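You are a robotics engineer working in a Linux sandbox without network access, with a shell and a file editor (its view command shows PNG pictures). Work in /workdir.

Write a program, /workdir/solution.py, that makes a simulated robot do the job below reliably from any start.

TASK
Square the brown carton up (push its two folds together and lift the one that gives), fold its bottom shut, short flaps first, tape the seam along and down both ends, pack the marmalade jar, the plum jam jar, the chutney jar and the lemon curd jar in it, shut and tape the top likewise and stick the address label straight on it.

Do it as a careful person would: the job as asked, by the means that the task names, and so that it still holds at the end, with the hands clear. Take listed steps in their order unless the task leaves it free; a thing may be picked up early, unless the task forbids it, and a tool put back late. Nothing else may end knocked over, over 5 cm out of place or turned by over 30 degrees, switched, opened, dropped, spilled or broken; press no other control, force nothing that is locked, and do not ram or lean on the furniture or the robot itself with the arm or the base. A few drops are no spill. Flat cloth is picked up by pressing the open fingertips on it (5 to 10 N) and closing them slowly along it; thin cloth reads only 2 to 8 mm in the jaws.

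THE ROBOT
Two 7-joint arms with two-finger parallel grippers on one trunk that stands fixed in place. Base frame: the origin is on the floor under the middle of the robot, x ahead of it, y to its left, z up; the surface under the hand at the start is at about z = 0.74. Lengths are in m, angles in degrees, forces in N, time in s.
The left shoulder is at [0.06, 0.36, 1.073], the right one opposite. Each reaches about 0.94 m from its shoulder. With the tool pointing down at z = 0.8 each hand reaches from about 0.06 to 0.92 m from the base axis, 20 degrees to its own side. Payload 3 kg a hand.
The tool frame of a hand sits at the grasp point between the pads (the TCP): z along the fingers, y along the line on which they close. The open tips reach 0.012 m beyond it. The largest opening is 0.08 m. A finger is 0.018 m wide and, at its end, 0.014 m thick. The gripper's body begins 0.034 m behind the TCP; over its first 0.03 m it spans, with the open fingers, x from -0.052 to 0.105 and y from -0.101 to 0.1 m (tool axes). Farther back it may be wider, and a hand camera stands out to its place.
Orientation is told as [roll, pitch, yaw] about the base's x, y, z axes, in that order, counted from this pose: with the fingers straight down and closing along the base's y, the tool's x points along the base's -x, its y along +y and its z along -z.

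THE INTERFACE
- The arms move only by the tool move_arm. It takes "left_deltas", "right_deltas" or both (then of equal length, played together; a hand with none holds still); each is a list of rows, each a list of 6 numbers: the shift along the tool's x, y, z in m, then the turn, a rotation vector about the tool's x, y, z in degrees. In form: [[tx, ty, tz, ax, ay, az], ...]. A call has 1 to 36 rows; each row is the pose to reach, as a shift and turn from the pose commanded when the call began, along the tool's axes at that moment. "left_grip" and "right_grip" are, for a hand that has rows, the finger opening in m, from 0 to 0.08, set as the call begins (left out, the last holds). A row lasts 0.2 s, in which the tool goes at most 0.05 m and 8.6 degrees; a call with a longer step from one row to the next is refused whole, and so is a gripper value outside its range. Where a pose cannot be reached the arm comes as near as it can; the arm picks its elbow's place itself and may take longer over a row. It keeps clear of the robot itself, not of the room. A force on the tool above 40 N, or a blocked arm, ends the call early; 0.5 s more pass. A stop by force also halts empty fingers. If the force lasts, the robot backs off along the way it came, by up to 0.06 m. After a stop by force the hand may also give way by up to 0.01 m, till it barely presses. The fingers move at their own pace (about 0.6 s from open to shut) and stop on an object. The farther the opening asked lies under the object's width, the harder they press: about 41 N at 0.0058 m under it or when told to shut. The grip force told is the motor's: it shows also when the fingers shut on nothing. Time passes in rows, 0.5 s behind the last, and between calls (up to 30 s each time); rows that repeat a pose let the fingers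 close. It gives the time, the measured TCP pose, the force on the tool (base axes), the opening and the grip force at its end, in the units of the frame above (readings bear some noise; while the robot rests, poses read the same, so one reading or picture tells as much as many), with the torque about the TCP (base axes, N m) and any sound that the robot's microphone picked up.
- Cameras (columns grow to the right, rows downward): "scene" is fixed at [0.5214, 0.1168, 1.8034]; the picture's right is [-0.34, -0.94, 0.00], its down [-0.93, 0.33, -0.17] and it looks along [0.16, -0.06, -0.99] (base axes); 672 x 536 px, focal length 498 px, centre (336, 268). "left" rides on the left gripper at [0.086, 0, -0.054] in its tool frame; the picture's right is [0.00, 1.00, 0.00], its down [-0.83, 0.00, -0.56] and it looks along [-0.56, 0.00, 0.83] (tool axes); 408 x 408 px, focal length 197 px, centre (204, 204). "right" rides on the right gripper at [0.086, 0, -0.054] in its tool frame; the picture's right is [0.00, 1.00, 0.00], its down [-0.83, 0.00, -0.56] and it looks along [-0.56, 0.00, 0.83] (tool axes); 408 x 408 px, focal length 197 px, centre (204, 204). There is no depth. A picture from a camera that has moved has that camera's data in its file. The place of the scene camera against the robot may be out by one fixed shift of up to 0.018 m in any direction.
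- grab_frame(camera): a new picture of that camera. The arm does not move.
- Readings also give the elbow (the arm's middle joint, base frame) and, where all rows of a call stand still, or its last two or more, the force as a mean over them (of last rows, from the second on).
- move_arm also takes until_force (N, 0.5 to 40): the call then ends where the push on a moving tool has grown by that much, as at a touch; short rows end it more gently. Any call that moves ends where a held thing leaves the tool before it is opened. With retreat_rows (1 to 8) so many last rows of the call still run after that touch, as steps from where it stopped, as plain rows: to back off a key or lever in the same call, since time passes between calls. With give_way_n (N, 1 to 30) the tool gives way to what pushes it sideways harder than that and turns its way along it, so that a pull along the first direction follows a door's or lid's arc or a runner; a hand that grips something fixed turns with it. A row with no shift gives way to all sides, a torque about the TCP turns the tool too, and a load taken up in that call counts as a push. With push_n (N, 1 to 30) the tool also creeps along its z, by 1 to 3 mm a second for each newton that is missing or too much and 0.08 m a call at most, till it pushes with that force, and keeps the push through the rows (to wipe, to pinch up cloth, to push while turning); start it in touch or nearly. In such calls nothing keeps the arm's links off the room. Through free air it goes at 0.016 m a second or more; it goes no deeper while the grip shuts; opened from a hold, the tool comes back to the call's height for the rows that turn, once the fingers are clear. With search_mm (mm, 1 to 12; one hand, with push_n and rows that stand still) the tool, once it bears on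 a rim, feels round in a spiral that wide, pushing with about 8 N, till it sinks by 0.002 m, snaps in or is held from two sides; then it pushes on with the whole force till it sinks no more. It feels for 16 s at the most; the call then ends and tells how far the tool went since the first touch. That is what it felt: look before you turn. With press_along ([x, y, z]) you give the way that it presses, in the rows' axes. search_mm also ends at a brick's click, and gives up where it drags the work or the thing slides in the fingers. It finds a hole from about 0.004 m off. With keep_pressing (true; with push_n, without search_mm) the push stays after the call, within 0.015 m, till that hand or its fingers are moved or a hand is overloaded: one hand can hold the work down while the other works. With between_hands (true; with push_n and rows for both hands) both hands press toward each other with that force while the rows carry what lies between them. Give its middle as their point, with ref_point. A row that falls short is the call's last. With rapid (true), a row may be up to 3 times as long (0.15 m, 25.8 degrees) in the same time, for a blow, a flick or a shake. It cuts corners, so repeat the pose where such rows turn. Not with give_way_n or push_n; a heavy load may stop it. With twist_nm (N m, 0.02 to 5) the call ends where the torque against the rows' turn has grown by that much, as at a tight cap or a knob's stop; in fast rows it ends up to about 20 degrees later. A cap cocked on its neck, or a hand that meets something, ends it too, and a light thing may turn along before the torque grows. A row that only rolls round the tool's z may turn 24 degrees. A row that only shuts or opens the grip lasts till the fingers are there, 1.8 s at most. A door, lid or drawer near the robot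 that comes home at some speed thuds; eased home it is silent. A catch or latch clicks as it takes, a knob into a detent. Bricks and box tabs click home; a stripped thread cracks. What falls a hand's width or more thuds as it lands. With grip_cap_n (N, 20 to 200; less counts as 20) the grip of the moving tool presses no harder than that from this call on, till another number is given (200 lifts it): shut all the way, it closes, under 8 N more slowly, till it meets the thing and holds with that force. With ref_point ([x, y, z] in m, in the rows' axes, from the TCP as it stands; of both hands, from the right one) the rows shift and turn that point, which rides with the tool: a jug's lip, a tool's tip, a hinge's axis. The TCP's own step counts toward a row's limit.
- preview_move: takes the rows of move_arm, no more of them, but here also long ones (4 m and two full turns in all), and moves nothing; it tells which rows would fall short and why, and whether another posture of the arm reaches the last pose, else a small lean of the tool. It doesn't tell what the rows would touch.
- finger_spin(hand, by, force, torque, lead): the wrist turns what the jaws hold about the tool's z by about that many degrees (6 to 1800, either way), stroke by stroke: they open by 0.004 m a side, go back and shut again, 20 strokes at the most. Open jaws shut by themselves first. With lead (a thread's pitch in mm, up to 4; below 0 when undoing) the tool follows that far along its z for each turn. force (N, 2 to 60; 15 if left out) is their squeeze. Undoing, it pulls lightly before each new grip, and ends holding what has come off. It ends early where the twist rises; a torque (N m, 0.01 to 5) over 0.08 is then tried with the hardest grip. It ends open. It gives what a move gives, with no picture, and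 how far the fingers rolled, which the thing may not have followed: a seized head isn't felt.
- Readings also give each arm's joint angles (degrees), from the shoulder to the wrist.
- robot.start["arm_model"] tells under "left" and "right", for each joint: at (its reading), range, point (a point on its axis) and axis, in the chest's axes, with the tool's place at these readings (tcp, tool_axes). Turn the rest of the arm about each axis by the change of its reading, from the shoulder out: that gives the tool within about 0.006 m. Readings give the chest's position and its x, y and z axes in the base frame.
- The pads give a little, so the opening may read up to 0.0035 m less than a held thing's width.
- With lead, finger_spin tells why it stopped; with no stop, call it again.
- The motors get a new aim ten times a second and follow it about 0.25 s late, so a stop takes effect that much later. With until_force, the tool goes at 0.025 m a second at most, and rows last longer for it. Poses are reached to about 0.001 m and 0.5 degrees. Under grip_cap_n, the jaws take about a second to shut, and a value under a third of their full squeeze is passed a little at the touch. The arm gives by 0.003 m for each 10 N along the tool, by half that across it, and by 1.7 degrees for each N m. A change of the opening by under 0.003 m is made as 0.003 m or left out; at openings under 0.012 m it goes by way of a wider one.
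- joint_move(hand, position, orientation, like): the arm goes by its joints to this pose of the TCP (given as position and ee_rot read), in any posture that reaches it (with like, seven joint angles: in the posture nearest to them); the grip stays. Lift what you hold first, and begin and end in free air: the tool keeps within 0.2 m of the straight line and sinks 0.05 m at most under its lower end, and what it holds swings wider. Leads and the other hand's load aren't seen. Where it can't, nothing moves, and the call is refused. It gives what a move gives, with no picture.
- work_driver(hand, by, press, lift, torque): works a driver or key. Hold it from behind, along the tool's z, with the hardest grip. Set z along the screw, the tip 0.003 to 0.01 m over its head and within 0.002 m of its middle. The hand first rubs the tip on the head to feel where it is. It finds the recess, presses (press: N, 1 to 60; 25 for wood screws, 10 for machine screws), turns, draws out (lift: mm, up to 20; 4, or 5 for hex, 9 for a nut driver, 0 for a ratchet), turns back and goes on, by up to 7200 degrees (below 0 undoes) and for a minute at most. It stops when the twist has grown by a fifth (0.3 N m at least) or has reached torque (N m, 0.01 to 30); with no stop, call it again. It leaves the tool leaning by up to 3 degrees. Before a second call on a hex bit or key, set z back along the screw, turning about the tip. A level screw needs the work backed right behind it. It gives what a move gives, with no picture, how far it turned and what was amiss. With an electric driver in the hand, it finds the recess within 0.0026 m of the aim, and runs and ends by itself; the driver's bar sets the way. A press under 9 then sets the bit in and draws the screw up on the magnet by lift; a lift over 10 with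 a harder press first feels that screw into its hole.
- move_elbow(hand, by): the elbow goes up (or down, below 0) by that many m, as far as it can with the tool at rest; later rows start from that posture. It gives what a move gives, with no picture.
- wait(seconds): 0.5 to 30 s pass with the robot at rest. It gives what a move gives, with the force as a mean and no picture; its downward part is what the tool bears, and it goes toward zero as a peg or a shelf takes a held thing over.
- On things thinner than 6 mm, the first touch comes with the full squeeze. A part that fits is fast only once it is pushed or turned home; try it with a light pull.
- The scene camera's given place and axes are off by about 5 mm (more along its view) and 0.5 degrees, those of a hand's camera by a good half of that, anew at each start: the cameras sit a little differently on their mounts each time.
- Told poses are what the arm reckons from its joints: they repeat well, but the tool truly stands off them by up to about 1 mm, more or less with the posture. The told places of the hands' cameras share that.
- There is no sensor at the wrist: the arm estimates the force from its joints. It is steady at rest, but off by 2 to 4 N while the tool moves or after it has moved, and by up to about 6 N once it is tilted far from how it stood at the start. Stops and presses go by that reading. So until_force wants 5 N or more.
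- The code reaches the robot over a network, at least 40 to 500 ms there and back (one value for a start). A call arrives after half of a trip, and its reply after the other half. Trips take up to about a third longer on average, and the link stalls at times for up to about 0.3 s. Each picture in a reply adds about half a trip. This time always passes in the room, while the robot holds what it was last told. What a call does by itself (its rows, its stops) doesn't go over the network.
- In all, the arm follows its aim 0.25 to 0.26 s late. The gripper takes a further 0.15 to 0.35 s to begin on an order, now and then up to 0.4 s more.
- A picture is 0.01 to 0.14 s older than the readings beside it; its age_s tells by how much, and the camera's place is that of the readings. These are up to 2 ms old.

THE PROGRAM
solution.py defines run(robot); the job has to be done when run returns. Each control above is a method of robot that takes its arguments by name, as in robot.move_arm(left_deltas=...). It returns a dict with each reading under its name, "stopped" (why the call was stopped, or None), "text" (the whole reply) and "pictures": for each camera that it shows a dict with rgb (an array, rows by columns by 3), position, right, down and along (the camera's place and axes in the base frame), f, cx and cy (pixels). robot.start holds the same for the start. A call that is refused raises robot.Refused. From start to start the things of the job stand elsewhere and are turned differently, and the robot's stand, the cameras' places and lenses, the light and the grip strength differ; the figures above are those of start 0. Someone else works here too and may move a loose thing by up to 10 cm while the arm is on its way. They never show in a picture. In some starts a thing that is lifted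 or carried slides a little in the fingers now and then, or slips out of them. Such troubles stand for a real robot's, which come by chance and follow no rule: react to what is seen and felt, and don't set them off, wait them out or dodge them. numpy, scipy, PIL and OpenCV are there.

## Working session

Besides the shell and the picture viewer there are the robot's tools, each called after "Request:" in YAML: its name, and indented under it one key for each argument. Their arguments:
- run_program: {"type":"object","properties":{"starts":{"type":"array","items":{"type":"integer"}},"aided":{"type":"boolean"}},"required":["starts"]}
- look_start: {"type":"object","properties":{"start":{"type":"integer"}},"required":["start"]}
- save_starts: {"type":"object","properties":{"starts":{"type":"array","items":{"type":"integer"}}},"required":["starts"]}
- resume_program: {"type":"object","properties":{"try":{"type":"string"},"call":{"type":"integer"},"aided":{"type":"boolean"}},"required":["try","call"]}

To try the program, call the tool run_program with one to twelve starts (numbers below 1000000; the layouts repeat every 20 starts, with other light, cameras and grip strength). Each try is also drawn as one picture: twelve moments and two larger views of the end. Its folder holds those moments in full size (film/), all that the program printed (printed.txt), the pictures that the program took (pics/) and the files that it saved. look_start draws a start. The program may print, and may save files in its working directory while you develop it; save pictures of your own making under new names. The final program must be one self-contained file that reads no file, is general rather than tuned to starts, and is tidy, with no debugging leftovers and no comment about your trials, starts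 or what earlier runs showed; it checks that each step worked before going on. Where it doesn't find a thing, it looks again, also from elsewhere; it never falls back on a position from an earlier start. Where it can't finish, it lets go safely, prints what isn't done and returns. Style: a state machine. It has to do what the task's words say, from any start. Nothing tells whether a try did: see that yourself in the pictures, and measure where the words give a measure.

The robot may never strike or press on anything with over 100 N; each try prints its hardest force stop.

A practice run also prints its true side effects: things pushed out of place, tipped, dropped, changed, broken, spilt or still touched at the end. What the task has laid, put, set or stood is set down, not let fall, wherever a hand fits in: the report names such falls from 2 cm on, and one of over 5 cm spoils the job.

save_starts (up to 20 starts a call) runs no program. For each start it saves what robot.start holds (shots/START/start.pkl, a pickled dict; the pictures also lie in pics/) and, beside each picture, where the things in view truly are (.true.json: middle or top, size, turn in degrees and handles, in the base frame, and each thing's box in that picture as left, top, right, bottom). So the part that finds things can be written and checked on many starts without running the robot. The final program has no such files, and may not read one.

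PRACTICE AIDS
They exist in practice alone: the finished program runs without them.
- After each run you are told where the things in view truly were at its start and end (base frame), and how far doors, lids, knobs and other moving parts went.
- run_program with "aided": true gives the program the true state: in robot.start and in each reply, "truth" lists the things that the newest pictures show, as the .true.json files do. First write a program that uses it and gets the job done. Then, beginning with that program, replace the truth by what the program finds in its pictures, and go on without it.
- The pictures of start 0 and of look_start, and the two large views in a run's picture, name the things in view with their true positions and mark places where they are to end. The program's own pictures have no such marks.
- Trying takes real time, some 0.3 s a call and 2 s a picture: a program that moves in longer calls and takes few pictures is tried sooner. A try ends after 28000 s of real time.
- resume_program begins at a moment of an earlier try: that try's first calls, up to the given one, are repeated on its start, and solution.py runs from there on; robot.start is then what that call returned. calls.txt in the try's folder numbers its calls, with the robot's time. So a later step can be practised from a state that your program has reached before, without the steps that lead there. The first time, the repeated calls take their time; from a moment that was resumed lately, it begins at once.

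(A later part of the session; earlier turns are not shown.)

```bash
cd /workdir; ls; wc -l src/*.py
```

```text
__pycache__
an.py
cam.py
col.py
dev.py
ed.py
exp1.py
exp_pinch.py
job.py
job_064.py
job_075.py
kin.py
layouts.py
lib.py
m.py
maps.py
mk.py
mont.py
pics
runs
sh.py
shots
solution.py
spy.py
src
start0
steps.py
t1.py
t10.py
t11.py
t12.py
t13.py
t14.py
t15.py
t16.py
t2.py
t3.py
t4.py
t5.py
t6.py
t7.py
t8.py
t9.py
tr.sh
v
x.py
x0.py
  144 src/a_base.py
  147 src/b_pic.py
  112 src/c_match.py
  229 src/d_things.py
  141 src/e_arms.py
  174 src/f_poses.py
  143 src/g_room.py
  593 src/h_job.py
 1683 total
```

```bash
cd /workdir; cat src/a_base.py src/e_arms.py
```

```text
"""Erect a flat carton, tape its bottom, pack four jars, tape its top and label it.

Lengths are in metres and angles in degrees, in the robot's base frame. A carton's own
axes are u (along its long walls, from the robot's left to its right) and w (away from
the robot). Everything is located with the two hand cameras.
"""
import math
from contextlib import suppress
from dataclasses import dataclass, replace
from functools import cached_property
from itertools import groupby, pairwise

import cv2
import numpy as np
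from scipy.optimize import linear_sum_assignment
from scipy.spatial.transform import Rotation

TABLE = 0.74
HANDS, SIDES = ('left', 'right'), (-1, 1)
OPEN = .08


class Setback(Exception):
    """A step did not come out as planned."""


class OutOfReach(Setback):
    """An arm fell short of its pose."""


# ---------------------------------------------------------------- geometry

def vec(*values):
    return np.array(values, float)


UP = vec(0, 0, 1)
DOWNWARD = np.diag([-1., 1., -1.])


def sind(a):
    return math.sin(math.radians(a))


def cosd(a):
    return math.cos(math.radians(a))


def wrap(a, period=360):
    return (a + period / 2) % period - period / 2


def sweep(start, end, step=10):
    """Angles from start to end, a step apart at the most."""
    return np.linspace(start, end, math.ceil(abs(end - start) / step) + 1)


def unit(v):
    return v / np.linalg.norm(v)


def heading(yaw):
    return vec(cosd(yaw), sind(yaw), 0)


def turn(axis, angle):
    return Rotation.from_rotvec(unit(axis) * angle, degrees=True).as_matrix()


def angle_between(a, b):
    return math.degrees(Rotation.from_matrix(a.T @ b).magnitude())


def between(a, b, share):
    return a @ Rotation.from_rotvec(Rotation.from_matrix(a.T @ b).as_rotvec() * share).as_matrix()


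def down(yaw=0.):
    """Tool axes with the fingers straight down and the camera looking towards yaw."""
    return turn(UP, yaw) @ DOWNWARD


def tool_axes(z, x):
    """Tool axes with the fingers along z and the camera on the side x."""
    z = unit(z)
    x = unit(x - z * (x @ z))
    return np.column_stack([x, np.cross(z, x), z])


def leaning(toward, angle, camera):
    """Tool axes with the fingers pointing down and, by angle, toward a level direction."""
    return tool_axes(toward * sind(angle) - UP * cosd(angle), camera)


def tip_at(point, axes, tip=(0, 0, 0)):
    """The tool pose that brings a point given in tool axes to a place."""
    return point - axes @ vec(*tip), axes


def moved(pose, shift):
    return pose[0] + shift, pose[1]


def above(pose, height):
    return moved(pose, UP * height)


def raised(poses, height):
    return [above(pose, height) for pose in poses]


def backed(pose, distance):
    """The pose drawn back along the fingers."""
    return moved(pose, -distance * pose[1][:, 2])


@dataclass(frozen=True)
class Place:
    """A position and heading on the table."""
    x: float = 0.
    y: float = 0.
    yaw: float = 0.

    @property
    def u(self):
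        return heading(self.yaw)

    @property
    def w(self):
        return heading(self.yaw + 90)

    def at(self, u=0., w=0., z=TABLE):
        return vec(self.x, self.y, z) + u * self.u + w * self.w

    def toward(self, other, share):
        return Place(self.x + (other.x - self.x) * share, self.y + (other.y - self.y) * share,
                     self.yaw + (other.yaw - self.yaw) * share)

    def distance(self, other):
        return math.hypot(self.x - other.x, self.y - other.y)

    def shifted(self, u=0., w=0., yaw=0.):
        return Place(*self.at(u, w)[:2], self.yaw + yaw)



# ---------------------------------------------------------------- the two arms

SHOULDER = {'left': vec(.06, .36, 1.073), 'right': vec(.06, -.36, 1.073)}
PARKED = {'left': (vec(.45, .15, 1.1), down()), 'right': (vec(.48, -.55, 1.1), down())}
WRIST_MIDDLE = {'left': -60, 'right': 40}
FAST, CAREFUL = .045, .025
EASY_POSTURE = [10, -5, 5, 125, 0, 60, 15]
EASY_REACH, LEAST_REACH = .77, {'left': .38, 'right': .3}


def wrist_from_shoulder(hand, pose):
    return backed(pose, .21)[0] - SHOULDER[hand]


def overreach(hand, pose):
    """By how much a pose lies farther off than the arm goes with ease."""
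    return max(0, np.linalg.norm(wrist_from_shoulder(hand, pose)) - EASY_REACH)


def facing(hand, axes):
    """The yaw of a tool, counted within the turn that this hand's wrist has."""
    _, _, z, w = Rotation.from_matrix(axes @ DOWNWARD).as_quat()
    return WRIST_MIDDLE[hand] + wrap(2 * math.degrees(math.atan2(z, w)) - WRIST_MIDDLE[hand])


class Arms:
    """Moves the hands through poses given in the base frame. A pose is (position, axes)."""

    def __init__(self, robot):
        self.robot = robot
        self.reading = robot.start
        self.aim = {hand: self.pose(hand) for hand in HANDS}

    def pose(self, hand):
        axes = Rotation.from_euler('xyz', self.reading[hand + '_ee_rot'], degrees=True).as_matrix() @ DOWNWARD
        return vec(*self.reading[hand + '_position']), axes

    def gap(self, hand):
        return self.reading[hand + '_finger_gap']

    def accept(self, *hands):
        """Go on from where the hands have come to."""
        for hand in hands:
            self.aim[hand] = self.pose(hand)

    def divide(self, paths, step, twist):
        """Cuts the paths into rows, so that the hands pass their n-th poses together."""
        rows = {hand: [] for hand in paths}
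        last = {hand: self.aim[hand] for hand in paths}
        for leg in range(max(map(len, paths.values()))):
            goal = {hand: path[min(leg, len(path) - 1)] for hand, path in paths.items()}
            count = math.ceil(max(max(np.linalg.norm(goal[hand][0] - last[hand][0]) / step,
                                      angle_between(last[hand][1], goal[hand][1]) / twist, .1) for hand in paths))
            for hand in paths:
                (start, axes), (end, final) = last[hand], goal[hand]
                rows[hand] += [(start + (end - start) * share, between(axes, final, share))
                               for share in np.arange(1, count + 1) / count]
            last = goal
        return rows

    def move(self, paths, grips=None, step=CAREFUL, twist=8, **options):
        """Follows the paths. Returns True if a touch that was asked for ended the move."""
        rows = self.divide(paths, step, twist)
        grips = {hand + '_grip': float(gap) for hand, gap in (grips or {}).items() if gap is not None}
        for first in range(0, len(next(iter(rows.values()))), 36):
            batch = {hand: poses[first:first + 36] for hand, poses in rows.items()}
            deltas = {hand + '_deltas': [self.delta(hand, pose) for pose in poses] for hand, poses in batch.items()}
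            self.reading = self.robot.move_arm(**deltas, **grips, **options)
            grips = {}
            if self.reading['stopped']:
                self.accept(*HANDS)
                if 'until_force' in options:
                    return True
                raise Setback(self.reading['stopped'])
            for hand, poses in batch.items():
                self.aim[hand] = poses[-1]
                if 'push_n' in options:
                    self.accept(hand)
                elif any(key.startswith(hand + ' hand out of reach') for key in self.reading):
                    self.accept(hand)
                    (place, axes), (wanted, final) = self.aim[hand], poses[-1]
                    if np.linalg.norm(place - wanted) > .005 or angle_between(axes, final) > 3:
                        raise OutOfReach(f'the {hand} hand cannot reach {np.round(wanted, 2)}')
        return False

    def delta(self, hand, pose):
        start, axes = self.aim[hand]
        return [*(axes.T @ (pose[0] - start)).tolist(),
                *Rotation.from_matrix(axes.T @ pose[1]).as_rotvec(degrees=True).tolist()]

    def go(self, hand, *poses, grip=None, **options):
        return self.move({hand: poses}, {hand: grip}, **options)

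    def both(self, *pairs, grip=None, **options):
        self.move(dict(zip(HANDS, zip(*pairs))), dict.fromkeys(HANDS, grip), **options)

    def travel(self, left=None, right=None, grips=(None, None)):
        """Goes through free air, as far as each arm reaches and turning its wrist the way round that it can."""
        paths = {}
        for hand, goal in zip(HANDS, (left, right)):
            if goal is not None:
                inward = -unit(wrist_from_shoulder(hand, goal) * (1, 1, 0))
                start, goal = self.aim[hand], moved(goal, overreach(hand, goal) * inward)
                yaws = [facing(hand, axes) for _, axes in (start, goal)]
                halfway = down(np.mean(yaws)) if np.ptp(yaws) > 120 else between(start[1], goal[1], .5)
                paths[hand] = [((start[0] + goal[0]) / 2, halfway), goal]
        self.move(paths, {hand: gap for hand, gap in zip(HANDS, grips) if hand in paths}, step=FAST)

    def winding(self, hand):
        """How far an arm is twisted about its upper arm or forearm."""
        return np.abs(self.reading[hand + '_joint angles'])[[2, 4]].max()

    def park(self, *hands):
        """Takes the hands aside and unwinds their arms."""
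        with suppress(OutOfReach):
            self.travel(**{hand: PARKED[hand] for hand in hands})
        for hand in hands:
            if self.winding(hand) > 25 or np.linalg.norm(self.aim[hand][0] - PARKED[hand][0]) > .01:
                self.reading = self.robot.joint_move(hand=hand, position=PARKED[hand][0].tolist(),
                                                     orientation=[0, 0, 0], like=EASY_POSTURE)
                self.accept(hand)

    def grip(self, hand, gap, rows=4, **options):
        self.go(hand, *[self.aim[hand]] * rows, grip=gap, **options)
        return self.gap(hand)

    def press(self, hand, force, *poses, **options):
        """Bears down with a force, on the spot or along a path."""
        downward = (self.aim[hand][1].T @ -UP).tolist()
        self.go(hand, *(poses or [self.aim[hand]] * 4), push_n=force, press_along=downward, **options)

    def let_up(self, hand, height):
        """Ends a press. The arm gave way under it, so its aim is read anew once it rests in the air."""
        self.go(hand, *[above(self.aim[hand], height)] * 4)
        self.accept(hand)

    def touch(self, hand, direction, travel, step=.003):
        """Feels its way along a direction. Returns True at a touch."""
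        return self.go(hand, moved(self.aim[hand], direction * travel), step=step, until_force=5)
```

```bash
cd /workdir; cat src/h_job.py | sed -n 1,330p
```

```text
# ---------------------------------------------------------------- the job

STATIONS = [(vec(.38, .2, 1.2), vec(.38, -.32, 1.2)), (vec(.55, .2, 1.15), vec(.55, -.32, 1.15)),
            (vec(.33, .1, 1.1), vec(.33, -.42, 1.1))]
STAGES = ('square the carton up', 'fold and tape its bottom', 'pack the jars', 'shut and tape its top', 'stick the label on')
MOST_TRIES = 10


class Job:
    """A state machine. Each state is a method that returns the next one's name.

    A state that moves the carton leaves guesses of how it may now lie or stand. The state 'inspect' looks,
    finds which came true and chooses from that what to do next, so a step that failed is done again.
    """

    def __init__(self, robot):
        self.robot = robot
        self.arms = Arms(robot)
        self.first_view = robot.start['pictures']['right'], self.arms.pose('right')
        self.cameras = {}
        self.room = self.carton = self.goal = None
        self.guesses = []
        self.history = []
        self.stage = 0
        self.loads = {}
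        self.has_label = False
        self.droop = USUAL_DROOP
        self.gun_home = None
        self.free_slots = list(SLOTS)

    def run(self):
        state = 'survey'
        while state != 'done':
            self.history.append((state, self.stage))
            if state != 'inspect' and self.tries(state) > MOST_TRIES or self.tries('recover') > MOST_TRIES:
                return self.give_up()
            try:
                state = getattr(self, state)()
            except (Setback, self.robot.Refused) as trouble:
                print(f'{state}: {trouble}')
                state = 'recover'
        print('The carton is packed, taped and labelled.')

    def tries(self, state):
        return self.history.count((state, self.stage))

    def expect(self, **changes):
        """Notes what the carton should come to; it may also stay as it is."""
        self.guesses = [replace(self.carton, **changes), self.carton]

    # ------------------------------------------------------------ looking

    def look(self, hand):
        shot, tool = self.robot.grab_frame(camera=hand)['pictures'][hand], self.arms.pose(hand)
        if hand not in self.cameras:
            self.cameras[hand] = calibration(shot, tool)
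        return Picture(shot, tool, self.arms.gap(hand), *self.cameras[hand])

    def overview(self, hand):
        """A picture of one side of the table, from another place after each setback."""
        station = STATIONS[self.tries('recover') % len(STATIONS)][HANDS.index(hand)]
        self.arms.travel(**{hand: (station, down())}, grips=(OPEN, OPEN))
        return self.look(hand)

    def home_in(self, hand, name, place, hover, find):
        """Hovers over a thing till it shows where it is expected, and gives that place."""
        for _ in range(4):
            self.arms.travel(**{hand: hover(place)}, grips=(OPEN, OPEN))
            seen = find(self.look(hand), place) or find(self.overview(hand), place)
            if not seen:
                break
            if seen.distance(place) < .012:
                return seen
            place = seen
        raise Setback(f'the {name} is not to be found')

    def survey(self):
        left, right = (self.overview(hand) for hand in HANDS)
        flat = best_of(locate([right], Carton(Place()).shape, Place(x, -.22, -90), .11, 180) for x in (.42, .64))
        gun = locate([right], GUN, Place(.55, -.52), .25, 60)
        tray = locate([left], TRAY, Place(.5, .15), .25, 45)
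        label = locate([left], LABEL, Place(.68, .12), .22, 45)
        for name, (_, quality), least in (('carton', flat, .09), ('tape gun', gun, .25), ('tray', tray, .2), ('label', label, .18)):
            if quality < least:
                raise Setback(f'the {name} is not to be seen')
        edge = table_edge([left, right])
        leaflet, quality = locate([right, Picture(*self.first_view, OPEN, *self.cameras['right'])],
                                  LEAFLET, Place(.75, -.22), .2, 25)
        self.room = Room(edge, leaflet if quality > .2 else Place(edge + .44, flat[0].y), tray[0], label[0], gun[0], {})
        lids = [locate([left], LID, spot, .005, 0)[0] for spot in spots(left, LID, tray[0], .2, len(LID_TINT), [self.room.feeder])]
        self.room.jars = name_jars(left, [Jar(lid.x, lid.y) for lid in lids], list(LID_TINT))
        self.guesses = [Carton(flat[0])]
        return 'inspect'

    def find_carton(self, hands):
        """Looks at the carton from beyond its ends and takes the guess that came true. Gives the pictures."""
        height = max(guess.rim + .19 if guess.standing else TABLE + .33 for guess in self.guesses)
        views = dict(zip(HANDS, end_views(self.guesses[0].place, height + .04 * (self.tries('recover') % 2))))
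        views = {hand: views[hand] for hand in hands}
        for hand in views:
            if self.arms.winding(hand) > 90:
                self.arms.park(hand)
        self.arms.travel(**views, grips=(OPEN, OPEN))
        pictures = {hand: self.look(hand) for hand in views}
        for reach, swing in ((.03, 20), (.15, 60)):
            carton, quality = recognise(list(pictures.values()), self.guesses, reach, swing)
            if quality > .08:
                self.carton, self.guesses = carton, [carton]
                return pictures
        raise Setback('the carton is not to be seen')

    def inspect(self):
        """Sees how the carton is, and so what is to be done next."""
        pictures = self.find_carton([hand for hand in HANDS if hand not in self.loads])
        if not self.carton.standing:
            return self.next_while_lying()
        if self.carton.sealed and self.free_slots:
            return self.next_while_packing(list(pictures.values()))
        return self.next_while_shutting(pictures) if self.stage < 4 else self.next_while_labelling(pictures)

    def at_site(self, work, state):
        """The state, or first a shove to a place that suits it better."""
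        shoves = [done for done, _ in self.history[-6:] if done == 'shove']
        self.goal = self.room.better_site(self.carton, work) if len(shoves) < 3 else None
        return 'shove' if self.goal else state

    def next_while_lying(self):
        if self.carton.skew > 15:
            return 'stand' if self.carton.skew > 45 else 'square'
        at_best = replace(self.carton, place=self.room.site(self.carton, at_flat_site))
        if self.room.strain(at_best, at_flat_site) > 12 and not self.gun_home:
            return 'make_room'
        return self.at_site(at_flat_site, 'square')

    def next_while_packing(self, pictures):
        carton, self.stage = self.carton, 2
        if max(carton.flaps[:2]) > -45:
            return 'spread_long'
        if max(carton.flaps[2:]) > -45:
            return 'spread_short'
        self.free_slots = [slot for slot in SLOTS if locate(pictures, LID, carton.place.shifted(*slot), .01, 0)[1] < .1]
        return 'pack' if self.free_slots else 'inspect'

    def next_while_shutting(self, pictures):
        carton = self.carton
        long, short = carton.flaps[:2], carton.flaps[2:]
        self.stage = max(self.stage, 3 if carton.sealed else 1)
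        if carton.tape:
            doubted = pictures if self.tries('lay_tape') < 5 else {}
            bare = [side for hand, side in zip(HANDS, SIDES)
                    if side not in carton.tape or hand in doubted and not taped(pictures[hand], carton, side)]
            if bare:
                self.carton = replace(carton, tape=tuple(side for side in SIDES if side not in bare))
                return self.at_site(at_tape_site, 'hold_down') if 1 in bare else 'turn_round'
        elif min(long) > (70 if carton.sealed else 33):
            return 'hold_down'
        if self.loads:
            return 'return_gun'
        if carton.tape:
            if self.gun_home and self.tries('tidy_gun') < 2:
                return 'tidy_gun'
            return self.next_while_labelling(pictures) if carton.sealed else self.at_site(at_tumble_site, 'tumble')
        if max(long) < 15 and np.mean(short) < (48 if carton.sealed else 80) and self.tries('fold_short') < 3:
            return 'fold_short'
        return 'shut_top' if carton.sealed else 'fold_long'

    def next_while_labelling(self, pictures):
        self.stage = 4
        spot = label_spot(self.carton)
        place, quality = locate(list(pictures.values()), label_shape(self.carton.rim + .002), spot, .03, 25)
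        if quality < .2:
            return self.at_site(at_label_site, 'take_label')
        if abs(place.yaw - spot.yaw) > 5:
            print('The label is not straight.')
        self.arms.park(*HANDS)
        return 'done'

    # ------------------------------------------------------------ turning the carton

    def shove(self, half_turn=False):
        """Slides the carton to the goal with an open hand on it. Circling lets it turn with the hand."""
        arms, start, goal = self.arms, self.carton.place, self.goal
        swing = 1.04 * (goal.yaw + 180 * half_turn - start.yaw)
        laps = max(2, round(abs(swing) / 25))
        top = .014 + (self.carton.rim if self.carton.standing else TABLE + 2 * CARD + WIDTH * sind(self.carton.skew))
        beyond = max(overreach('left', (end.at(z=top), down())) for end in (start, goal))
        far = beyond > (.05 if not self.carton.standing else 0) and not (self.loads or half_turn)
        hand, other, yaw = ('right', 'left', 60) if far else ('left', 'right', -90)
        off_middle = 0 if far or self.carton.standing else -beyond

        def pose(share, z):
            radius = .014 * min(1, 1.5 * laps * share, 1.5 * laps * (1 - share))
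            return (start.toward(goal, share).at(off_middle, z=z) + radius * heading(360 * laps * share),
                    down(yaw + swing * (share - .5)))
        self.expect(place=goal, tape=tuple(-side if half_turn else side for side in self.carton.tape))
        arms.travel(**{hand: pose(0, top + .12), other: None if self.loads else PARKED[other]}, grips=(OPEN, OPEN))
        arms.go(hand, pose(0, top + .02))
        arms.go(hand, pose(0, top + .005), step=.006)
        arms.touch(hand, -UP, .015, step=.002)
        arms.press(hand, 12)
        arms.press(hand, 12, *(pose(share, arms.aim[hand][0][2]) for share in np.linspace(0, 1, 9 * laps + 1)[1:]))
        arms.let_up(hand, .08)
        return 'inspect'

    def turn_round(self):
        self.goal = self.room.site(self.carton, at_tape_site)
        return self.shove(half_turn=True)

    def square(self):
        """Pushes the folds together, lifting the right one, and folds the tube over so that it stays open."""
        arms, carton = self.arms, self.carton
        place = carton.place
        arms.travel(*beside_folds(carton, -.008, .15, .15), (0, 0))
        seen = fit_carton([self.look(hand) for hand in HANDS], carton, .12, 30)
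        if seen.place.distance(place) > .01 or abs(seen.place.yaw - place.yaw) > 4:
            self.guesses = [seen, carton]
            return 'inspect'
        goal = self.room.site(replace(carton, skew=60), at_lying_site)
        self.expect(place=goal, skew=60)
        arms.both(beside_folds(carton, -.008, .025, .03))
        arms.both(beside_folds(carton, -.008, .003, .009), step=.008)
        arms.both(beside_folds(carton, .005, .003, .009), beside_folds(carton, .005, .006, .028),
                  beside_folds(carton, .009, .006, .028), step=.004)
        opening = [on_folds(place.toward(goal, np.interp(skew, [50, 120], [0, 1])), skew,
                            np.interp(skew, [8, 25, 60, 76, 120], [1, 2, 4, 8, 28]),
                            np.interp(skew, [8, 20, 40, 80], [.018, .012, .008, .004]))
                   for skew in (*range(10, 20, 2), *range(20, 35, 3), *range(36, 121, 4)) if skew > carton.skew + 3]
        easing = [on_folds(goal, skew, np.interp(skew, [55, 76, 120], [1, 6, 28]), 0) for skew in range(116, 54, -4)]
        arms.both(*opening, *easing, step=.02, twist=6)
        loose = [moved(pose, side * goal.u * .02) for side, pose in zip(SIDES, easing[-1])]
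        arms.both(raised(loose, .02), [above(loose[0], .24), above(loose[1], .14)])
        return 'inspect'

    def stand(self):
        """Tips the lying carton up by its upper flap, so that its open end points up."""
        arms, carton = self.arms, self.carton
        goal = self.room.site(replace(carton, standing=True), at_bench)
        self.expect(place=goal, standing=True)
        arms.travel(above(before_tipping(carton), .14), PARKED['right'], (OPEN, OPEN))
        with suppress(OutOfReach):
            arms.go('left', before_tipping(carton))
        arms.go('left', tipping(carton, goal, 0), step=.02)
        if not .001 < arms.grip('left', 0, rows=5) < .01:
            raise Setback('the flap is not between the fingers')
        arms.go('left', *(tipping(carton, goal, angle) for angle in np.linspace(0, 90, 19)[1:]))
        arms.grip('left', .04)
        arms.go('left', backed(arms.aim['left'], .1))
        arms.park('left')
        return 'inspect'

    def tumble(self):
        """Rolls the taped carton onto its side between the fingertips."""
        arms, start = self.arms, self.carton.place
        lying = Carton(start, sealed=True, skew=90)
        goal = self.room.site(lying, at_lying_site)
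        self.guesses = [replace(lying, place=goal), self.carton]
        arms.travel(*[(start.at(side * .22, z=self.carton.rim + .14), down(start.yaw + 90)) for side in SIDES], (0, 0))
        arms.both(tumbling(start, 0, .05, .06), tumbling(start, 0, .015))
        arms.both(tumbling(start, 0, -.004), step=.005)
        arms.both(*(tumbling(start.toward(goal, angle / 90), angle, -.004, .01) for angle in range(0, 91, 10)), step=.02)
        arms.both(tumbling(goal, 90, -.004), tumbling(goal, 90, .015), step=.005)
        arms.both(tumbling(goal, 90, .04, .14))
        arms.park(*HANDS)
        return 'inspect'

    # ------------------------------------------------------------ flaps

    def fold(self, poses, start, end, opening=lambda angle: 0):
        """Brings both hands down outside two flaps, folds them in and lets them go."""
        outside = poses(self.carton, start, STAND_OFF)
        self.arms.travel(*raised(outside, .12), [opening(start)] * 2)
        self.arms.both(outside)
        for grip, angles in groupby(sweep(start, end), opening):
            self.arms.both(*(poses(self.carton, angle) for angle in angles), grip=grip, step=.015)
        self.arms.both(*(poses(self.carton, angle) for angle in sweep(end, 30, 20)))
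        self.arms.both(raised(poses(self.carton, 30), .11))
        return 'inspect'

    def fold_short(self):
        """Folds the short flaps in as far as there is room, since they spring back."""
        end, rest = (120, 54) if self.carton.sealed else (168, 98)
        self.expect(skew=90, flaps=(*self.carton.flaps[:2], rest, rest))
        return self.fold(folding_short, min(self.carton.flaps[2:]), end, short_opening)

    def fold_long(self):
        self.expect(flaps=(47, 47, 98, 98))
        return self.fold(folding_long, min(self.carton.flaps[:2]), 92)

    def spread(self, long):
        """Bends two flaps outward, out of the way of the hand with a jar."""
        arms, flaps = self.arms, self.carton.flaps
        self.expect(flaps=(-69, -69, *flaps[2:]) if long else (*flaps[:2], -69, -69))
        start = max(0, *(flaps[:2] if long else flaps[2:])) + 8
        arms.travel(*raised(spreading(self.carton, long, start), .08), (0, 0))
        arms.both(*(spreading(self.carton, long, angle) for angle in sweep(start, -100)), step=.015)
        arms.both(*(spreading(self.carton, long, angle) for angle in sweep(-110, -130)), step=.005, until_force=12)
        arms.both(spreading(self.carton, long, -100), raised(spreading(self.carton, long, -80), .12))
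        return 'inspect'

    def spread_long(self):
        return self.spread(True)

    def spread_short(self):
        return self.spread(False)

    def shut_top(self):
        """Folds the top's long flaps over the short ones, and ends with the left hand holding both down."""
        arms, carton = self.arms, self.carton
        near, far = carton.flaps[:2]

        def poses(angle, gap=0.):
            return folding_long(carton, angle, gap, .045)
        self.carton = replace(carton, flaps=(24, 24, 90, 90))
        self.guesses = [self.carton, carton]
        arms.travel(above(poses(near, STAND_OFF)[0], .12), holding_short(carton, .12), (0, OPEN))
        if near < 15:
            arms.both((poses(near, STAND_OFF)[0], holding_short(carton, .07)))
            arms.go('right', holding_short(carton, -.017), step=.015)
        else:
            arms.go('left', poses(near, STAND_OFF)[0])
        arms.go('left', *(poses(angle)[0] for angle in sweep(near, 45)), step=.02)
        arms.go('right', holding_short(carton, .1))
        arms.go('right', above(poses(far, STAND_OFF)[1], .09), poses(far, STAND_OFF)[1], grip=0)
        arms.go('right', *(poses(angle)[1] for angle in sweep(far, 45)), step=.02)
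        arms.both(*(poses(angle) for angle in sweep(52, 88)), step=.015)
        arms.press('right', 12)
        arms.go('left', poses(60)[0], poses(30)[0], above(poses(15)[0], .05))
        arms.go('left', above(straddling_near(carton, 10), .06), straddling_near(carton, 10), grip=STRADDLE)
```

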